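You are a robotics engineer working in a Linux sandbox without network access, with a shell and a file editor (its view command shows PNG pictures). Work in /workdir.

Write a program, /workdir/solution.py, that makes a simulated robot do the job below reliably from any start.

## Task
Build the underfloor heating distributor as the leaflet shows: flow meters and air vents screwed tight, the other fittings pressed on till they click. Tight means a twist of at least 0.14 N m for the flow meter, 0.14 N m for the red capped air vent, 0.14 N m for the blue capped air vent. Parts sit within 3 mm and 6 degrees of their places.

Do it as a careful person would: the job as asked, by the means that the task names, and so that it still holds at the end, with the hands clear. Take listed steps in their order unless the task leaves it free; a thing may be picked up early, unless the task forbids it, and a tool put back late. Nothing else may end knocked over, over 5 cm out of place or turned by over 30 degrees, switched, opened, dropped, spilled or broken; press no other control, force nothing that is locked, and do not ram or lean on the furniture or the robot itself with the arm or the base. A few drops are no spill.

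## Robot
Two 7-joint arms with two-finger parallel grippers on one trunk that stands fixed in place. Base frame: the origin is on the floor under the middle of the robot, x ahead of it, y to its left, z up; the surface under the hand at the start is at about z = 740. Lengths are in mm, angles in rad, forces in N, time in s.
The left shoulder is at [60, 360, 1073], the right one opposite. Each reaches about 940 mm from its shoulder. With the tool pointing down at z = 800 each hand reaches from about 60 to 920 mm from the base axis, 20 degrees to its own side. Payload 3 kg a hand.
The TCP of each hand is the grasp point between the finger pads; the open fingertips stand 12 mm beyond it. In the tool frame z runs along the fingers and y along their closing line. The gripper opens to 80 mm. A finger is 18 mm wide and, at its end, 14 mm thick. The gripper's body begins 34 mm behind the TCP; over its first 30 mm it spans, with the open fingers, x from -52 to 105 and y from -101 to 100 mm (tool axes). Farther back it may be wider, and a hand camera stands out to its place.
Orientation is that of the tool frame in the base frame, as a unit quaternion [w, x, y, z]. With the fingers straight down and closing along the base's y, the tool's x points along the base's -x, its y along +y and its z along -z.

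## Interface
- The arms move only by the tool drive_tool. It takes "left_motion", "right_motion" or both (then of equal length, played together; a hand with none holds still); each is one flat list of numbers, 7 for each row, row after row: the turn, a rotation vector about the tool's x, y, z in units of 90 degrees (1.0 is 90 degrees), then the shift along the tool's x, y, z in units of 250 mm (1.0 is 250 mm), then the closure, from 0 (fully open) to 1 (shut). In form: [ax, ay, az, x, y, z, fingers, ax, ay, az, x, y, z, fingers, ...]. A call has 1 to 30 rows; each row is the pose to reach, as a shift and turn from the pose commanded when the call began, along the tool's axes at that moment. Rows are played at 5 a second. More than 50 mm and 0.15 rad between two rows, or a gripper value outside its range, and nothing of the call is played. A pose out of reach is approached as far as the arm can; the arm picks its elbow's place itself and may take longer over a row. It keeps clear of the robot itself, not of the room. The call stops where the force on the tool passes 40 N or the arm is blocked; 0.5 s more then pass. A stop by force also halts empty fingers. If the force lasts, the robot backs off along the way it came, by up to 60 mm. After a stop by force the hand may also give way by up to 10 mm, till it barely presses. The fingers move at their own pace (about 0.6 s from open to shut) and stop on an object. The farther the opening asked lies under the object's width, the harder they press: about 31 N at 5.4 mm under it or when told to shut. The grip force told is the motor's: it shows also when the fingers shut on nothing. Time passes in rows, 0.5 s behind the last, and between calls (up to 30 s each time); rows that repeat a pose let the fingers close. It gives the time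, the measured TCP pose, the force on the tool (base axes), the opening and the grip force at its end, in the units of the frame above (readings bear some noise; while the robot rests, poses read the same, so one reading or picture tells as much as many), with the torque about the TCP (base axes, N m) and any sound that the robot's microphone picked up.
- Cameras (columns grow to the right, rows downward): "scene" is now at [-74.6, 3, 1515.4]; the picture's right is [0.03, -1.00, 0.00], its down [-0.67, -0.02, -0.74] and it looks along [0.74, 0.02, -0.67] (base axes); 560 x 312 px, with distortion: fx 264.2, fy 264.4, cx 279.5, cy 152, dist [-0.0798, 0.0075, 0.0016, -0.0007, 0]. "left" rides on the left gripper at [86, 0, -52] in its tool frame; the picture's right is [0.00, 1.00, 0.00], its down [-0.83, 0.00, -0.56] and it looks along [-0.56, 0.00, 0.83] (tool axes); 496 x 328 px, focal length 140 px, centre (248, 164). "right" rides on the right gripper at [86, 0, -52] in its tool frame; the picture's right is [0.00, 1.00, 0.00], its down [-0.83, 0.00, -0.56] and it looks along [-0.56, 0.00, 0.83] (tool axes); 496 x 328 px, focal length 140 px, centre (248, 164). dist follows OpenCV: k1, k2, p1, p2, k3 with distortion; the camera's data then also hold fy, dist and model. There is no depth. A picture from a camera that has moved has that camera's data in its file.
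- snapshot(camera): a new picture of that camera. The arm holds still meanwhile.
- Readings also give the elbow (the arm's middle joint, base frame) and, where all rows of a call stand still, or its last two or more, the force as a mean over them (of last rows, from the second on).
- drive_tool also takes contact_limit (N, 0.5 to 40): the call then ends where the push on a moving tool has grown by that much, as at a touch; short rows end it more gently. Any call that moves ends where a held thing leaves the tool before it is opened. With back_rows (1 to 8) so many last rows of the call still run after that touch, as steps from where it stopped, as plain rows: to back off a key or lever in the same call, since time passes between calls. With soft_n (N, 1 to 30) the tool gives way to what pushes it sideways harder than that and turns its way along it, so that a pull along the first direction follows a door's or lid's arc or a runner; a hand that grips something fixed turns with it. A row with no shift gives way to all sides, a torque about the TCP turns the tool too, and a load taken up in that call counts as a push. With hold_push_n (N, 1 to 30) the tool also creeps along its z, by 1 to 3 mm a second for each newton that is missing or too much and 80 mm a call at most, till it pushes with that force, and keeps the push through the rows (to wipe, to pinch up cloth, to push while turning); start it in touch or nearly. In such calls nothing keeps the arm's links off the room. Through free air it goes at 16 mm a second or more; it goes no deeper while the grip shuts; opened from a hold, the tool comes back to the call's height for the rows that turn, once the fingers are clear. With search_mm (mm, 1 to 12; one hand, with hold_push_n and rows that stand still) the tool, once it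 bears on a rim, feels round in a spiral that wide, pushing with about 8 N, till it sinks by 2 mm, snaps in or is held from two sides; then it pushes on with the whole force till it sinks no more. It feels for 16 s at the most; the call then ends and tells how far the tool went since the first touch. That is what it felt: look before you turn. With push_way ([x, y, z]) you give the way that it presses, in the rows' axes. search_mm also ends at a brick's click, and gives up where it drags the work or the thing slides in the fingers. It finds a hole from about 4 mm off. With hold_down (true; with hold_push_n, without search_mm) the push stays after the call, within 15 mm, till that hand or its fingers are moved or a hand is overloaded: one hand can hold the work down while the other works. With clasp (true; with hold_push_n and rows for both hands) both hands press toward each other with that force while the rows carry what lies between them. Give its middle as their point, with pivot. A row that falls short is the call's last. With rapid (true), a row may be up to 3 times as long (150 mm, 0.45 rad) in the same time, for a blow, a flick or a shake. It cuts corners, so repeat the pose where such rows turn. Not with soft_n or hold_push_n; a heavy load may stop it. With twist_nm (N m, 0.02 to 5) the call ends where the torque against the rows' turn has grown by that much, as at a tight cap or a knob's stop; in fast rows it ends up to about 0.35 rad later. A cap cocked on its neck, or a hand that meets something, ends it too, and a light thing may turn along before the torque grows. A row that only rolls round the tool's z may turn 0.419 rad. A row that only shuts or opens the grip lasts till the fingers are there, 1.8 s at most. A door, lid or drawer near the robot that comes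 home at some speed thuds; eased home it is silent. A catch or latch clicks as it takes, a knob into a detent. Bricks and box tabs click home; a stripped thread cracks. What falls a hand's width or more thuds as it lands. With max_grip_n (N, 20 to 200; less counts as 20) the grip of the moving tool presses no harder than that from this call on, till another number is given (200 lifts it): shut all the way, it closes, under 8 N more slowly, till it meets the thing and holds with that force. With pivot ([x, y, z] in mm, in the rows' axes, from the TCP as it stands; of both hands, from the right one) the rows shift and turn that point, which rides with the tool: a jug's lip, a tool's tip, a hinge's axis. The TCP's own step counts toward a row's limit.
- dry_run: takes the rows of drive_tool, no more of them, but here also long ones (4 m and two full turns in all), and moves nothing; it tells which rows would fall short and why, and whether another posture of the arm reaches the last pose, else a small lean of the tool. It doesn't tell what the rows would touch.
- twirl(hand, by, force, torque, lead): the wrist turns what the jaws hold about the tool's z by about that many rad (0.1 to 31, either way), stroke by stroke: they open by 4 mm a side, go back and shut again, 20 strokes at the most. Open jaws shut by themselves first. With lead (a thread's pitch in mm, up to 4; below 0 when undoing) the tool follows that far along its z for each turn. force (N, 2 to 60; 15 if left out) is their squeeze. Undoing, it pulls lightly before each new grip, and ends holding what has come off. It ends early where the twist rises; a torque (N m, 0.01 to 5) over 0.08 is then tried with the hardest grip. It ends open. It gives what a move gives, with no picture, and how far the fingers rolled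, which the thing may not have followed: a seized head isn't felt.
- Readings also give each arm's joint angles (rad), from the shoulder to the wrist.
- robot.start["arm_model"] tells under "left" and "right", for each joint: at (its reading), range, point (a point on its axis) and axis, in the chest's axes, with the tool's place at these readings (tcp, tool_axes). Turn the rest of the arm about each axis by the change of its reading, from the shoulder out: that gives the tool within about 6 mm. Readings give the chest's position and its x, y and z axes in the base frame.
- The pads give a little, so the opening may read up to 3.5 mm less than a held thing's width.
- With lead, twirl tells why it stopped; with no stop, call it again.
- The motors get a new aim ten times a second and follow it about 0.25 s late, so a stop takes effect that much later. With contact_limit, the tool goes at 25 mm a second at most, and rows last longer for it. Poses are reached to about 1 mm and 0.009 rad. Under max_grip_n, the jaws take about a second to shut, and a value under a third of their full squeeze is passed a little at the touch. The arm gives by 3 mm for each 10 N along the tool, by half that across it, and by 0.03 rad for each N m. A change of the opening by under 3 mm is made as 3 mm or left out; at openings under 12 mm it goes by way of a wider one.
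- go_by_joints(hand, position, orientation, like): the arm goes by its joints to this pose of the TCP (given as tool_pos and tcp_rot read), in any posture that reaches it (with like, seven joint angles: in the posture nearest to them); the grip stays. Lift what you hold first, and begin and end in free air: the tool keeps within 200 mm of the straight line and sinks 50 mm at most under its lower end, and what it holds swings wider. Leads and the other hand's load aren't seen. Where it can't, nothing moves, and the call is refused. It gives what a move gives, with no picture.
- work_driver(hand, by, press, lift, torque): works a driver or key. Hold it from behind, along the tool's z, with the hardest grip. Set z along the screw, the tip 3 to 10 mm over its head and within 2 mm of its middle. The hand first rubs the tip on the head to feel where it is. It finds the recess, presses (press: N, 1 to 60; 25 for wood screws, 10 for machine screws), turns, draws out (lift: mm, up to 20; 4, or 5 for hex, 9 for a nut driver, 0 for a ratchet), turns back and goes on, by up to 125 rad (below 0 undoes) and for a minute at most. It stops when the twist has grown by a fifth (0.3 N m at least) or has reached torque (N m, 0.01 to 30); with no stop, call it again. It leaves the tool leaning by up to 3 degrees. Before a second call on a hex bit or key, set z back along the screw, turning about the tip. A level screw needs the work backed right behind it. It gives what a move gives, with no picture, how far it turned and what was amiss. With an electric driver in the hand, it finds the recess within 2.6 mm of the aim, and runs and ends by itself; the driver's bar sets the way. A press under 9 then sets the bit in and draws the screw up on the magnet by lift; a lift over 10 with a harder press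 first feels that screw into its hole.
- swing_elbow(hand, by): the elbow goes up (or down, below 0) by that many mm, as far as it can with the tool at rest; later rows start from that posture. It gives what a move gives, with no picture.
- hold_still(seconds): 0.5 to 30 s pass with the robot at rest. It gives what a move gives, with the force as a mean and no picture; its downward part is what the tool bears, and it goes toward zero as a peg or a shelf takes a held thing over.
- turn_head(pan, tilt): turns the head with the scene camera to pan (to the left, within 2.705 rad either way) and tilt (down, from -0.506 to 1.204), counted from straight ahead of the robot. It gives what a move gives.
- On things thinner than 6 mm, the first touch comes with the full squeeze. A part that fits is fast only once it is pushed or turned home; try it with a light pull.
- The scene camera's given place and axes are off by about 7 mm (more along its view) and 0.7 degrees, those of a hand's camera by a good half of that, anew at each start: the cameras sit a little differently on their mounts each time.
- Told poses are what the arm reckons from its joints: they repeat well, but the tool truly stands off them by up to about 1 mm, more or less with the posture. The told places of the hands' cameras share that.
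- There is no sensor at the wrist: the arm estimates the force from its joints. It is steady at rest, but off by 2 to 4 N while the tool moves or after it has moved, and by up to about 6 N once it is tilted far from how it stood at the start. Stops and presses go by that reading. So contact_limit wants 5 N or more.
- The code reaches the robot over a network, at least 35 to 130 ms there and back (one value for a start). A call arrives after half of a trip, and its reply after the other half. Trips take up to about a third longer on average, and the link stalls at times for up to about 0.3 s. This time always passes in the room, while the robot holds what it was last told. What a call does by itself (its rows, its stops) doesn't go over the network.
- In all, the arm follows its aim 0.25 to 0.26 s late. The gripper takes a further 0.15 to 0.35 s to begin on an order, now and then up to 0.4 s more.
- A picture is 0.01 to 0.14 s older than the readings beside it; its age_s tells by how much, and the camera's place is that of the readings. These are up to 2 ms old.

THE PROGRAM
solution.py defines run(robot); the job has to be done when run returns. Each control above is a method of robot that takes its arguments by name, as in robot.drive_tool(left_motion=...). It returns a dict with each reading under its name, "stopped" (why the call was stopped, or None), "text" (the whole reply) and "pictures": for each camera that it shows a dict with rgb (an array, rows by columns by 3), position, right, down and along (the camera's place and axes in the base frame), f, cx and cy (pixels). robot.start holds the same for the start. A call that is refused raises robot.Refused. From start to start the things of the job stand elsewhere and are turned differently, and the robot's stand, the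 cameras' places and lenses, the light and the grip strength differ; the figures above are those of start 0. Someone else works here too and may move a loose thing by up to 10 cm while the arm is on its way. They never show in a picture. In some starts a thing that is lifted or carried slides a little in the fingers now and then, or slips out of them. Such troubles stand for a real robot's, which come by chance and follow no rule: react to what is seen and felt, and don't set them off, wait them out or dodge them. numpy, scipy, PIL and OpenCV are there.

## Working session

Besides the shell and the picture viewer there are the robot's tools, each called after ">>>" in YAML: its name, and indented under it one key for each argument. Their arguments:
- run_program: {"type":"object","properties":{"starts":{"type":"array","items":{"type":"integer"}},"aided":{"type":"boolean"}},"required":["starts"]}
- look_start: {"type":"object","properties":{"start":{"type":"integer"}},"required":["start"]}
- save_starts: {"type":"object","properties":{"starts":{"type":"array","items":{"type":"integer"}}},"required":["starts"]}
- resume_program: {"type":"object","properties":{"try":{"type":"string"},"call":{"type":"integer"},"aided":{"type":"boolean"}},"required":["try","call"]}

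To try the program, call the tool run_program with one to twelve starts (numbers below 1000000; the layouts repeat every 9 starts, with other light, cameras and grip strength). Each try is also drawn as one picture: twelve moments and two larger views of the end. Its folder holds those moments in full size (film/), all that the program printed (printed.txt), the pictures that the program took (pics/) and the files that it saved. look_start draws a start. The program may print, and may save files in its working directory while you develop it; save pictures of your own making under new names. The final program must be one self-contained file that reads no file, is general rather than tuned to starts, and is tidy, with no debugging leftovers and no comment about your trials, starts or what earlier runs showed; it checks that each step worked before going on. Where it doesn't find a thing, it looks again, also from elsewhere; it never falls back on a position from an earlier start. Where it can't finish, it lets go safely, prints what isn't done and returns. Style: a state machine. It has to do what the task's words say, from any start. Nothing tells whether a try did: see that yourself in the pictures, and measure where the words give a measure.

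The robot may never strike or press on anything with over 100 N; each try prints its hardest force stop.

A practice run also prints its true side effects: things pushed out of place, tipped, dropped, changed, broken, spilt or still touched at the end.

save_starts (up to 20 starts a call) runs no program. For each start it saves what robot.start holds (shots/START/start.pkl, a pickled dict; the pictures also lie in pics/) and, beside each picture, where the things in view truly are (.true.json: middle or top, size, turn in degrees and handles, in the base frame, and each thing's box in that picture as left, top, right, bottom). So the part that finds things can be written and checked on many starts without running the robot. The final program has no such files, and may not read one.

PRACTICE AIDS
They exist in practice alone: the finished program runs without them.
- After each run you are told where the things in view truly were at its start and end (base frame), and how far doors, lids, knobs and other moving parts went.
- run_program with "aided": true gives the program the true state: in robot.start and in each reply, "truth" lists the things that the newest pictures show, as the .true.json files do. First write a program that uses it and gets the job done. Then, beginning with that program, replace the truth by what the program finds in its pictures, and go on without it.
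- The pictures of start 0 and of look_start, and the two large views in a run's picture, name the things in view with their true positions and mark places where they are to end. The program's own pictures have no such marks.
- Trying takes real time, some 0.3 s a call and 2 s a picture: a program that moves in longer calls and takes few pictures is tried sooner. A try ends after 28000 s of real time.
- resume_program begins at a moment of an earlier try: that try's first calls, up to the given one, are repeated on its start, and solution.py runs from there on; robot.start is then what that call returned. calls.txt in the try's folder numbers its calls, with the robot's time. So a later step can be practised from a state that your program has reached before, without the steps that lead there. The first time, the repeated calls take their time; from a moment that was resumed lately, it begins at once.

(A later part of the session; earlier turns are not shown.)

```bash
cd /workdir; ls; ls dev dev/src; cat dev/src/00_head.py dev/src/10_shapes.py
```

```text
__pycache__
dev
pics
runs
shots
solution.py
start0
v
dev:
cal0.py
cal5.pkl
cal_run5.pkl
crop.py
dims.py
e1.py
e10.py
e11.py
e12.py
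e2.py
e3.py
e4.py
e5.py
e6.py
e7.py
e8.py
e9.py
geo.py
lib0.py
lib1.py
lib2.py
load.py
proto.py
protolib.py
show.py
src
t1.py
t10.py
t11.py
t2.py
t3.py
t4.py
t5.py
t6.py
t7.py
t8.py
t9.py

dev/src:
00_head.py
10_shapes.py
20_camera.py
30_fit.py
"""Builds the underfloor heating distributor in the order of its leaflet.

Lengths are in mm, angles in degrees unless noted, and places are in the robot's base frame.
"""
from dataclasses import dataclass
from functools import cached_property

import cv2
import numpy as np
from scipy.optimize import least_squares
from scipy.spatial.transform import Rotation

# ---------------------------------------------------------------- geometry

UP = np.array([0.0, 0.0, 1.0])
DOWN = np.diag([-1.0, 1.0, -1.0])       # fingers down, closing along the base's y
SIGN = {"left": 1, "right": -1}


def vec(*values):
    return np.array(values, float)


def unit(vectors):
    return vectors / np.linalg.norm(vectors, axis=-1, keepdims=True)


def turn(axes, angles):
    return Rotation.from_euler(axes, angles, degrees=True).as_matrix()


def tool(yaw, lean=0.0, roll=0.0):
    """Orientation of a tool that points down, rolled, leaning forward and then yawed."""
    return turn("ZYX", [yaw, -lean, roll]) @ DOWN


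def tool_angles(rot):
    yaw, pitch, roll = Rotation.from_matrix(rot @ DOWN).as_euler("ZYX", degrees=True)
    return vec(yaw, -pitch, roll)


def wrap(angle, period=360.0):
    return (angle + period / 2) % period - period / 2


def ramp(values, zero, one):
    return np.clip((values - zero) / (one - zero), 0, 1)


def flat(point):
    return vec(point[0], point[1], 0.0)


def apart(a, b):
    return float(np.hypot(a[0] - b[0], a[1] - b[1]))


class Trouble(Exception):
    """A step did not go as planned."""



# ---------------------------------------------------------------- shapes of the things

RED, BLUE, WHITE, BLACK, BRASS, GREY, WOOD = range(7)      # the last two are not told apart in pictures


class Solid:
    """A convex piece of one colour between two rings of corners."""

    def __init__(self, low, high, colour):
        n = len(low)
        self.colour, self.corners = colour, np.vstack([low, high])
        this, following = np.arange(n), (np.arange(n) + 1) % n
        faces = np.vstack([np.c_[this, following, this + n], [0, 1, 2], [n, n + 1, n + 2]])
        a, b, c = self.corners[faces.T]
        normals = unit(np.cross(b - a, c - a))
        self.normals = normals * np.sign(np.sum(normals * (a - self.corners.mean(0)), 1))[:, None]
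        self.levels = np.sum(self.normals * a, 1)
        # Each edge: its two corners and the two faces that meet in it.
        self.edges = np.vstack([np.c_[this, following, this, this * 0 + n],
                                np.c_[this + n, following + n, this, this * 0 + n + 1],
                                np.c_[following, following + n, this, following]])


def block(xs, ys, zs, colour):
    ring = vec(xs[0], ys[0], xs[1], ys[0], xs[1], ys[1], xs[0], ys[1]).reshape(4, 2)
    return Solid(*(np.c_[ring, np.full(4, z)] for z in zs), colour)


def drum(radii, zs, colour, x=0.0, y=0.0, sides=20):
    """An upright cylinder or, with two radii, a cone."""
    angles = np.arange(sides) * 2 * np.pi / sides
    return Solid(*(np.c_[x + r * np.cos(angles), y + r * np.sin(angles), np.full(sides, z)]
                   for r, z in zip(np.broadcast_to(radii, 2), zs)), colour)


class Shape:
    """A thing as a set of solids in its own frame, whose origin is the middle of its foot."""

    def __init__(self, *solids):
        self.solids = solids
        self.corners = np.vstack([s.corners for s in solids])
        self.colours = np.array([s.colour for s in solids])
        most = max(len(s.levels) for s in solids)
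        self.normals = np.float32([np.resize(s.normals, (most, 3)) for s in solids])
        self.levels = np.float32([np.resize(s.levels, most) for s in solids])
        self.middle = (self.corners.min(0) + self.corners.max(0)) / 2
        self.radius = np.linalg.norm(self.corners - self.middle, axis=1).max()

    def cast(self, origins, rays):
        """How far each ray goes till it meets a solid, and which one that is."""
        normals = self.normals.reshape(-1, 3).T
        shape = (-1, *self.levels.shape)
        rates = (np.float32(rays) @ normals).reshape(shape) + np.float32(1e-9)
        steps = (self.levels - (np.float32(origins) @ normals).reshape(shape)) / rates
        enter = np.where(rates < 0, steps, -np.inf).max(2)
        leave = np.where(rates > 0, steps, np.inf).min(2)
        depths = np.where((enter < leave) & (enter > 0), enter, np.inf)
        return depths.min(1), depths.argmin(1)

    @cached_property
    def skin(self):
        """Points spread over the open surface where its colour is known: places, normals and colours."""
        rng = np.random.default_rng(0)
        rays = unit(rng.normal(size=(4000, 3)))
        origins = rng.uniform(self.corners.min(0), self.corners.max(0), rays.shape) - 2.1 * self.radius * rays
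        depths, which = self.cast(origins, rays)
        colours = np.where(np.isfinite(depths), self.colours[which], GREY)
        groups = [np.flatnonzero(colours == colour) for colour in range(GREY)]
        shares = np.sqrt([len(group) for group in groups])
        hit = np.concatenate([group[:int(140 * share / shares.sum())] for group, share in zip(groups, shares)])
        points, which = origins[hit] + depths[hit, None] * rays[hit], which[hit]
        face = (np.einsum("nfk,nk->nf", self.normals[which], points) - self.levels[which]).argmax(1)
        return np.float32(points), self.normals[which, face], colours[hit]


def prism(ring, ys, colour):
    """A piece along a bar, from the corners of its cross-section about the bar's axis."""
    return Solid(*(np.c_[ring[:, 0], np.full(len(ring), y), ring[:, 1] + 16] for y in ys), colour)


def hexagon(radius):
    angles = np.radians(np.arange(30, 390, 60))
    return radius * np.c_[np.cos(angles), np.sin(angles)]


BARS = ("red bar", "blue bar")
STUDS = (0.0, -48.0, 48.0)                      # places along a bar
VENT_STUD, DIAL_STUD, WHEEL_STEM = -130.0, 126.5, 172.5
BAR_TOP, BAR_BALANCE = 32.0, 22.0               # height of a bar; where along it its weight acts
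SEATS = {"red": vec(48, 0, 68), "blue": vec(-48, 0, 40)}
BRACKETS = (88.0, -88.0)
PINS = (22.4, -22.4)


def bar_shape(colour, stud):
    square = vec(16, 13, 13, 16, -13, 16, -16, 13, -16, -13, -13, -16, 13, -16, 16, -13).reshape(8, 2)
    return Shape(
        prism(square, (-144, 144.4), GREY), prism(square, (144.4, 189), BRASS),
        prism(hexagon(18.3), (189, 203.5), BRASS), prism(hexagon(12.6), (-157.3, -144), BRASS),
        *(block((x, x + 0.3), (-66, 66), (7, 25), colour) for x in (-16.3, 16)),
        *(block((-20, 20), (y - 2, y + 2), (2, 29), GREY) for y in (-74, 74)),
        *(drum(13.2, (32, 32.3), colour, y=y) for y in STUDS),
        *(drum(stud, (32.3, 41), BRASS, y=y) for y in STUDS),
        *(drum(9.5, (-18, 0), GREY, y=y) for y in STUDS),
        drum(4.4, (32, 41), BRASS, y=VENT_STUD), drum(4.5, (32, 41), BRASS, y=DIAL_STUD),
        drum(4.5, (32, 41.8), GREY, y=WHEEL_STEM))


def board_shape():
    solids = [block((-97, 97), (-124, 124), (0, 12), WOOD)]
    for y in BRACKETS:
        ys = (y - 10, y + 10)
        solids.append(block((-84, 84), ys, (12, 15), GREY))
        for colour, (x, _, z) in zip((RED, BLUE), SEATS.values()):
            solids += [block((x - 28, x + 28), ys, (15, z), GREY),
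                       block((x - 28.3, x - 28), (y - 8, y + 8), (z - 15, z - 1), colour)]
            for pin in PINS:
                solids += [block((x + pin - 5.4, x + pin + 5.4), ys, (z, z + 32), BLACK),
                           drum(2.4, (z + 32, z + 41), GREY, x + pin, y, 8)]
    return Shape(*solids)


def vent_shape(colour):
    return Shape(drum(11.5, (0, 10.6), BRASS), drum(14.2, (10.6, 35), BRASS), drum((14.2, 6), (35, 40), BRASS),
                 drum(7.7, (40, 48.5), colour))


def thermometer_shape(colour):
    return Shape(drum(10, (0, 10.5), GREY), drum(16.6, (10.5, 22), colour), drum(14.1, (22, 22.4), WHITE))


def wheel_shape(colour):
    return Shape(drum(10, (0, 10), colour), drum(20, (10, 21.6), colour), drum(4.9, (21.6, 23.2), GREY))


def finger_shape():
    """A finger in the tool's axes, from the middle of the grip at its pad."""
    def ring(ys, z):
        return vec(-10, ys[0], z, 10, ys[0], z, 10, ys[1], z, -10, ys[1], z).reshape(4, 3)
    return Shape(block((-9.5, 9.5), (0, 14.5), (-7, 12.5), GREY), Solid(ring((2, 16), -7), ring((12, 30), -36), GREY))


SHAPES = {
    "finger": finger_shape(),
    "board": board_shape(),
    "rest": Shape(block((-25, 25), (-125, 125), (0, 6), WOOD),
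                  *(block((-25, 25), (y - 10, y + 10), (6, 26), WOOD) for y in (-112, 112))),
    "red bar": bar_shape(RED, 5.4), "blue bar": bar_shape(BLUE, 10.3),
    "clamp": Shape(block((-28, 28), (-10, 10), (0, 14), BLACK)),
    "flow meter": Shape(drum(12.7, (0, 13), BRASS), drum(10.3, (13, 21.5), RED), drum(7.3, (21.5, 56.3), WHITE),
                        drum(7.2, (56.3, 58.9), RED)),
    "actuator": Shape(drum(16, (0, 12), GREY), drum(19.6, (12, 43.6), WHITE),
                      drum((19.6, 12.2), (43.6, 48.4), WHITE), drum(9.2, (48.4, 50.8), BLUE)),
    "red vent": vent_shape(RED), "blue vent": vent_shape(BLUE),
    "red thermometer": thermometer_shape(RED), "blue thermometer": thermometer_shape(BLUE),
    "red wheel": wheel_shape(RED), "blue wheel": wheel_shape(BLUE),
}


@dataclass(eq=False)
class Thing:
    name: str
    pos: np.ndarray
    rot: np.ndarray

    @property
    def shape(self):
        return SHAPES[self.name]

    @property
    def tilt(self):
        return float(np.degrees(np.arccos(np.clip(self.rot[2, 2], -1, 1))))

    @property
    def yaw(self):
        return float(np.degrees(np.arctan2(self.rot[1, 0], self.rot[0, 0])))

    @property
    def middle(self):
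        return self.place(self.shape.middle)

    @cached_property
    def relief(self):
        """The height of its top on a grid of whole mm: the grid's first x and y, and the heights."""
        corners = self.place(self.shape.corners)
        low, high = np.floor(corners.min(0)).astype(int), np.ceil(corners.max(0)).astype(int)
        grid = np.mgrid[low[0]:high[0] + 1, low[1]:high[1] + 1, high[2] + 1:high[2] + 2][..., 0].transpose(1, 2, 0)
        depths = np.concatenate([self.cast(row, vec(0.001, 0.002, -1)[None])[0] for row in grid])
        return low[0], low[1], high[2] + 1 - depths.reshape(grid.shape[:2])

    def put(self, pos, rot):
        self.pos, self.rot = pos, rot
        self.__dict__.pop("relief", None)

    def place(self, points):
        return self.pos + points @ self.rot.T

    def cast(self, origins, rays):
        return self.shape.cast((origins - self.pos) @ self.rot, rays @ self.rot)
```

```bash
cd /workdir; cat dev/src/20_camera.py dev/src/30_fit.py
```

```text
# ---------------------------------------------------------------- pictures

GRIPPER_ROW = 282


class View:
    """A picture of a hand's camera, with the place that it was taken from."""

    def __init__(self, picture, mount, fingers=()):
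        self.fingers = list(fingers)
        self.rgb, self.focal = np.ascontiguousarray(picture["rgb"]), picture["f"]
        self.centre = vec(picture["cx"], picture["cy"]) - 0.5
        axes = np.c_[picture["right"], picture["down"], picture["along"]]
        self.told = vec(*picture["position"]), Rotation.from_matrix(axes).as_matrix()
        self.correct(mount)

    def correct(self, mount):
        """Applies the shift and twist by which the camera sits off its told place."""
        pos, rot = self.told
        self.pos = pos + rot @ mount[:3]
        self.rot = rot @ Rotation.from_rotvec(mount[3:], degrees=True).as_matrix()

    def project(self, points):
        """The pixels of these points, and their depths."""
        local = (points - self.pos) @ self.rot
        return local[..., :2] / np.maximum(local[..., 2:], 5.0) * self.focal + self.centre, local[..., 2]

    def rays(self, pixels):
        plane = (pixels - self.centre) / self.focal
        return unit(np.concatenate([plane, np.ones_like(plane[..., :1])], -1) @ self.rot.T)

    def meet(self, pixels, height):
        rays = self.rays(pixels)
        return self.pos + rays * ((height - self.pos[2]) / rays[..., 2])[..., None]

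    def within(self, pixels, border=2):
        """Whether pixels lie in the picture, off the gripper's body that fills its last rows."""
        return ((pixels > border) & (pixels < vec(self.rgb.shape[1] - 1, GRIPPER_ROW) - border)).all(-1)

    @cached_property
    def colours(self):
        """How much each pixel looks red, blue, white, black and brass. The gripper serves as white."""
        rgb = np.log(self.rgb + np.float32(4))
        chroma = rgb - np.median(rgb[GRIPPER_ROW + 20:, 100:-100:4], (0, 1))
        u, v = chroma[..., 0] - chroma[..., 1], chroma[..., 2] - chroma[..., 1]
        light = rgb.max(2) - np.median(rgb[:180:3, ::3].max(2))
        return np.array([ramp(u, 0.35, 0.65) * ramp(v, -0.7, -0.4), ramp(v - u, 0.35, 0.75),
                         ramp(abs(u - v), 0.26, 0.1) * ramp(light, -0.7, -0.35),
                         ramp(light + 1.2 * (u - v), -0.35, -0.95) * ramp(v - u, 0.6, 0.3) * ramp(light, -0.3, -0.6),
                         ramp(v, -0.35, -0.6) * ramp(u, 0.75, 0.5), 0 * u, 0 * u], np.float32)

    def cover(self, things, colour):
        """Which pixels the pieces of one colour of these things fill."""
        mask = np.zeros(self.rgb.shape[:2], np.uint8)
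        for thing in things:
            for solid in thing.shape.solids:
                if solid.colour == colour:
                    pixels, depths = self.project(thing.place(solid.corners))
                    if depths.max() > 5:
                        cv2.fillConvexPoly(mask, cv2.convexHull(np.int32(pixels * 8)), 1, shift=3)
        return cv2.dilate(mask, np.ones((5, 5))) > 0

    def behold(self, things, pixels):
        """The distance, colour and number of the solid that each pixel would show, of these things."""
        rays = self.rays(pixels)
        nearest, colours, solids = np.full(len(rays), np.inf), np.full(len(rays), WOOD), np.full(len(rays), -1)
        for number, thing in enumerate(things):
            aimed = np.flatnonzero(np.linalg.norm(np.cross(rays, thing.middle - self.pos), axis=1) < thing.shape.radius)
            if len(aimed):
                depths, which = thing.cast(self.pos, rays[aimed])
                nearer = depths < nearest[aimed]
                aimed, which = aimed[nearer], which[nearer]
                nearest[aimed], colours[aimed] = depths[nearer], thing.shape.colours[which]
                solids[aimed] = which + 100 * number
        return nearest, colours, solids


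def peak(patch):
    """Where the highest point of a 3 x 3 patch of samples lies, counted from its middle."""
    slope = vec(patch[2, 1] - patch[0, 1], patch[1, 2] - patch[1, 0]) / 2
    mixed = (patch[2, 2] + patch[0, 0] - patch[2, 0] - patch[0, 2]) / 4
    bend = np.diag([patch[2, 1] + patch[0, 1], patch[1, 2] + patch[1, 0]]) - 2 * patch[1, 1] * np.eye(2)
    return -np.linalg.lstsq(bend + mixed * (1 - np.eye(2)), slope, rcond=None)[0]


def table_map(view, grid):
    """The table's grain as seen from above, and the mm per pixel where it can be used."""
    pixels, depths = view.project(grid)
    u, v = np.float32(pixels).transpose(2, 0, 1)
    rgb = cv2.remap(view.rgb, u, v, cv2.INTER_CUBIC).astype(np.float32) + 8
    coarseness = 1 / (np.minimum(*(np.hypot(np.gradient(u, axis=k), np.gradient(v, axis=k)) for k in (0, 1))) + 1e-6)
    good = (depths > 20) & (u > 3) & (u < view.rgb.shape[1] - 4) & (v > 3) & (v < 200) & (coarseness < 3)
    red, green, blue = rgb.transpose(2, 0, 1)
    things = (blue > 1.15 * red) | (green < 0.58 * red) | (rgb.max(2) < 60) | (blue < 0.33 * red)
    good &= cv2.dilate(np.uint8(things), np.ones((11, 11))) == 0
    grain = cv2.GaussianBlur(np.log(blue), (0, 0), 1.3) - cv2.GaussianBlur(np.log(blue), (0, 0), 6)
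    return grain, np.where(cv2.erode(np.uint8(good), np.ones((33, 33))) > 0, coarseness, np.inf)


def table_marks(views, grid, slack, half=14):
    """Marks on the table that several views show, as rows of mark, view, pixel and weight."""
    grains, coarseness = map(np.array, zip(*(table_map(view, grid) for view in views)))
    sharpest = coarseness.argmin(0)
    strength = np.take_along_axis(np.array([cv2.cornerMinEigenVal(g, 15) for g in grains]), sharpest[None], 0)[0]
    strength[np.isfinite(coarseness).sum(0) < 2] = 0
    wide = half + slack
    strength[:wide], strength[-wide:], strength[:, :wide], strength[:, -wide:] = 0, 0, 0, 0
    spots = np.argwhere((strength == cv2.dilate(strength, np.ones((21, 21)))) & (strength > 0))
    rows = []
    for mark, (i, j) in enumerate(sorted(spots, key=lambda s: -strength[s[0], s[1]])[:150]):
        patch = grains[sharpest[i, j], i - half:i + half + 1, j - half:j + half + 1]
        sightings = []
        for k in np.flatnonzero(np.isfinite(coarseness[:, i, j])):
            match = cv2.matchTemplate(grains[k, i - wide:i + wide + 1, j - wide:j + wide + 1], patch,
                                      cv2.TM_CCOEFF_NORMED)
            a, b = np.unravel_index(match.argmax(), match.shape)
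            if match[a, b] > 0.75 and min(a, b) > 0 and max(a, b) < 2 * slack:
                shift = vec(a, b) - slack + np.clip(peak(match[a - 1:a + 2, b - 1:b + 2]), -1, 1)
                pixel = views[k].project(grid[i, j] + flat(shift))[0]
                sightings.append((mark, k, *pixel, 1 / (0.3 + 0.3 * coarseness[k, i, j])))
        if len(sightings) > 1:
            rows += sightings
    return np.array(rows).reshape(-1, 5)


def calibrate(views, table):
    """Finds a camera's mount and the table's height: with them all views agree on the table's marks."""
    middle = np.mean([view.pos for view in views], 0).round()
    xs, ys = np.meshgrid(middle[0] + np.arange(-220, 280), middle[1] + np.arange(-300, 320), indexing="ij")
    guess = np.r_[np.zeros(6), table]
    for slack in (12, 4):
        rows = table_marks(views, np.dstack([xs, ys, np.full(xs.shape, guess[6])]), slack)
        if len(rows) < 60:
            raise Trouble("too few marks on the table to calibrate a camera")
        marks, weights = np.unique(rows[:, 0], return_inverse=True)[1], rows[:, 4]

        def scatter(values):
            places = np.zeros((len(rows), 3))
            for k, view in enumerate(views):
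                view.correct(values[:6])
                places[rows[:, 1] == k] = view.meet(rows[rows[:, 1] == k, 2:4], values[6])
            means = np.c_[[np.bincount(marks, places[:, k] * weights ** 2) for k in (0, 1)]].T
            means /= np.bincount(marks, weights ** 2)[:, None]
            return ((places[:, :2] - means[marks]) * weights[:, None]).ravel()

        guess = least_squares(scatter, guess, loss="cauchy", f_scale=0.7).x
        error = np.median(np.abs(scatter(guess)))
    if error > 0.8:
        raise Trouble("the views of the table do not agree")
    calibrate.info = len(rows), error
    return guess[:6], guess[6]


# ---------------------------------------------------------------- finding things in pictures

SLIDE, LIFT, SPIN, TIP = [0, 1], [2], [5], [3, 4]       # ways in which a thing may be off
FREE = SLIDE + LIFT + TIP + SPIN


def outline(thing, view, others, near=None):
    """Points on a thing's visible colour edges: places, pixels, outward ways, colours within and without."""
    eye = (view.pos - thing.pos) @ thing.rot
    pieces = []
    for k, solid in enumerate(thing.shape.solids):
        front = solid.normals @ eye > solid.levels
        edges = solid.edges[front[solid.edges[:, 2]] != front[solid.edges[:, 3]]]
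        a, b = solid.corners[edges[:, 0]], solid.corners[edges[:, 1]]
        counts = np.ceil(np.linalg.norm(b - a, axis=1) / 3).astype(int)
        edge = np.repeat(np.arange(len(a)), counts)
        share = (np.arange(len(edge)) - (np.cumsum(counts) - counts)[edge] + 0.5) / counts[edge]
        points = a[edge] + share[:, None] * (b - a)[edge]
        pieces.append(np.c_[points, points + 0.05 * unit(b - a)[edge],
                            points + 0.01 * (points - solid.corners.mean(0)), np.full(len(edge), k)])
    pieces = np.vstack(pieces)
    points, owner = thing.place(pieces[:, :3]), pieces[:, 9].astype(int)
    pixels, depths = view.project(points)
    keep = (depths > 15) & view.within(pixels, 4)
    if near is not None:
        keep &= np.linalg.norm(points - near[0], axis=1) < near[1]
    pieces, points, owner, pixels = pieces[keep], points[keep], owner[keep], pixels[keep]
    along, away = (view.project(thing.place(pieces[:, k:k + 3]))[0] - pixels for k in (3, 6))
    ways = unit(along[:, ::-1] * [1, -1] + 1e-12)
    ways *= np.sign(np.sum(ways * away, 1))[:, None]
    scene = [thing, *others, *view.fingers]
    _, inner, solids = view.behold(scene, pixels - ways)
    behind, outer, _ = view.behold(scene, pixels + 1.2 * ways)
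    keep = (solids == owner) & (behind > np.linalg.norm(points - view.pos, axis=1) - 4)
    keep &= (inner != outer) & (np.minimum(inner, outer) < GREY)
    return points[keep], pixels[keep], ways[keep], inner[keep], outer[keep]


def edge_offsets(view, pixels, ways, inner, outer, reach):
    """How far along their ways the picture's edges lie from these pixels; NaN where there is none."""
    steps = np.arange(-reach - 2, reach + 2.1, 0.5)
    u, v = np.float32(pixels[:, None] + steps[None, :, None] * ways[:, None]).transpose(2, 0, 1)
    rgb = cv2.remap(view.rgb, u, v, cv2.INTER_CUBIC, borderMode=cv2.BORDER_REPLICATE).astype(np.float32)
    looks = np.array([cv2.remap(colour, u, v, cv2.INTER_LINEAR) for colour in view.colours])
    index = np.arange(len(pixels))
    sides = looks[inner, index] - looks[outer, index]
    contrast = ramp(sides[:, :-6] - sides[:, 6:], 0.1, 0.5)
    response = np.linalg.norm(rgb[:, 4:-2] - rgb[:, 2:-4], axis=2) * contrast
    best = response[:, 1:-1].argmax(1) + 1
    before, top, after = (response[index, best + k] for k in (-1, 0, 1))
    offsets = steps[best + 3] + 0.25 * (after - before) / np.maximum(2 * top - before - after, 1e-3)
    return np.where((top > 6) & (top >= before) & (top >= after), offsets, np.nan)


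def moved(thing, step, about):
    """The thing after a shift (mm) and a turn (degrees) about a point."""
    rot = Rotation.from_rotvec(step[3:], degrees=True).as_matrix()
    return Thing(thing.name, about + rot @ (thing.pos - about) + step[:3], rot @ thing.rot)


def settle(thing, views, ways_off, others=(), near=None, reaches=(4, 2.5, 1.5)):
    """Moves a thing till its outline lies on the pictures' edges.

    Gives it, with the share of its outline that was found and the number of such points."""
    others = [t for t in others if t is not thing]
    about = thing.middle if near is None else near[0]
    basis = np.eye(6)[ways_off] if np.ndim(ways_off) == 1 else np.array(ways_off)
    for reach in reaches:
        slopes, offsets = [np.zeros((0, len(basis)))], [np.zeros(0)]
        for view in views:
            points, pixels, ways, inner, outer = outline(thing, view, others, near)
            if len(points):
                shifts = basis[:, None, :3] + np.cross(np.radians(basis[:, None, 3:]), points - about)
                slopes.append(np.sum((view.project(points + 0.1 * shifts)[0] - pixels) * ways, 2).T * 10)
                offsets.append(edge_offsets(view, pixels, ways, inner, outer, reach))
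        slopes, offsets = np.vstack(slopes), np.concatenate(offsets)
        found = np.isfinite(offsets)
        slopes, misses, step = slopes[found], offsets[found], np.zeros(len(basis))
        for scale in (reach, reach / 2, 0.7, 0.5, 0.5):
            weights = 1 / (1 + ((misses - slopes @ step) / scale) ** 2)
            step = np.linalg.solve(slopes.T * weights @ slopes + 0.3 * np.eye(len(basis)), slopes.T * weights @ misses)
        thing = moved(thing, step @ basis, about)
    count = int(np.sum(abs(misses - slopes @ step) < 1))
    return thing, count / max(len(offsets), 1), count


class Search:
    """Looks in some views for things that explain colours which the known things leave unexplained."""

    def __init__(self, views, known):
        self.views, self.known, self.rng = views, [], np.random.default_rng(0)
        self.votes = []
        for view in views:
            colours = view.colours.copy()
            for colour in (WHITE, BLACK):       # wide stretches of these are the room
                colours[colour] *= ramp(cv2.blur(colours[colour], (81, 81)), 0.7, 0.45)
            votes = 2 * colours - 1
            votes[:, view.cover(view.fingers, GREY)] = 0
            self.votes.append(votes)
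        self.explain(known)

    def explain(self, things):
        """Where known things are, their colours count for nothing and other colours may be hidden."""
        self.known += things
        for view, votes in zip(self.views, self.votes):
            for colour in range(WOOD):
                mask = view.cover(things, colour)
                votes[:, mask] = np.maximum(votes[:, mask], 0)
                for shown in (WHITE, BLACK) if colour == GREY else (colour,):
                    votes[shown, mask] = 0

    def likeness(self, shape, places, rots):
        """From -1 to 1: how well the views show a shape's colours in each of these poses."""
        points, normals, colours = shape.skin
        turned = np.float32(rots).transpose(0, 2, 1)
        points, normals = np.float32(places)[:, None] + points @ turned, normals @ turned
        total, weight = 0, 1
        for view, votes in zip(self.views, self.votes):
            sight = points - np.float32(view.pos)
            local = sight @ np.float32(view.rot)
            pixels = local[..., :2] * (view.focal / np.maximum(local[..., 2:], 5)) + np.float32(view.centre + 0.5)
            seen = view.within(pixels) & (local[..., 2] > 15)
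            facing = np.maximum(-np.einsum("hnk,hnk->hn", normals, sight), 0)
            nearness = np.minimum(250 / np.linalg.norm(sight[:, 0], axis=1), 1) ** 2
            weights = facing * seen * (nearness / (facing.sum(1) + 1e-3))[:, None]
            columns, rows = np.int32(pixels * seen[..., None]).transpose(2, 0, 1)
            total, weight = total + (weights * votes[colours, rows, columns]).sum(1), weight + weights.sum(1)
        return total / weight

    def guesses(self, shape, rots, floors):
        """Places where the shape, so turned and lying on such floors, would cover a pixel of its colour."""
        points, _, colours = shape.skin
        chosen, source = self.rng.integers(len(points), size=len(rots)), self.rng.integers(len(self.views), size=len(rots))
        offsets = np.einsum("hij,hj->hi", rots, points[chosen])
        heights = floors - (rots[:, 2] @ shape.corners.T).min(1) + offsets[:, 2]
        places = np.full(offsets.shape, np.nan)
        for k, (view, votes) in enumerate(zip(self.views, self.votes)):
            for colour in set(colours):
                pixels = np.argwhere(votes[colour] > 0.3)[:, ::-1]
                pixels = pixels[view.rays(pixels)[:, 2] < -0.2]
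                mine = (source == k) & (colours[chosen] == colour)
                if len(pixels):
                    places[mine] = view.meet(self.rng.choice(pixels, mine.sum()), heights[mine]) - offsets[mine]
        return places

    def find(self, name, rots, floors, allowed, ways_off):
        """The best pose of a thing, grown from guesses with these turns, and its likeness."""
        shape = SHAPES[name]
        places = self.guesses(shape, rots, floors)
        kept = np.flatnonzero(allowed(places + rots @ shape.middle))[:1200 if len(ways_off) < 4 else 8000]
        if not len(kept):
            return None, -1.0
        places, rots = places[kept], rots[kept]
        scores = self.likeness(shape, places, rots)
        spread = np.zeros(6)
        spread[ways_off] = np.r_[np.ones(3), np.full(3, 80 / shape.radius)][ways_off]
        for size in (5, 3, 1.5) if len(ways_off) < 4 else (6, 5, 4, 3, 2, 1.5, 1):
            best = np.argsort(-scores)[:20 if len(ways_off) < 4 else 40]
            steps = self.rng.normal(size=(len(best), 20, 6)) * size * spread
            steps[:, 0] = 0
            steps, parents = steps.reshape(-1, 6), np.repeat(best, 20)
            middles = places[parents] + rots[parents] @ shape.middle + steps[:, :3]
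            rots = Rotation.from_rotvec(steps[:, 3:], degrees=True).as_matrix() @ rots[parents]
            places = middles - rots @ shape.middle
            scores = self.likeness(shape, places, rots) - ~allowed(middles)
            if size > 2:            # each line of descent keeps its best, so that none is crowded out early
                winners = scores.reshape(-1, 20).argmax(1) + 20 * np.arange(len(best))
                places, rots, scores = places[winners], rots[winners], scores[winners]
        best = scores.argmax()
        return Thing(name, places[best], rots[best]), float(scores[best])

    def upright(self, name, floor, allowed, yaws=(0, 360)):
        rots = turn("z", self.rng.uniform(*yaws, size=(8000, 1)))
        return self.find(name, rots, floor, allowed, SLIDE + SPIN)

    def fallen(self, name, floors, allowed):
        if name in BARS:        # a bar may lie on any side, but neither steeply nor end for end
            rots = turn("ZXY", self.rng.normal(size=(30000, 3)) * [15, 6, 90])
        else:
            rots = Rotation.from_quat(self.rng.normal(size=(30000, 4))).as_matrix()
        return self.find(name, rots, self.rng.choice(floors, len(rots)), allowed, FREE)
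```

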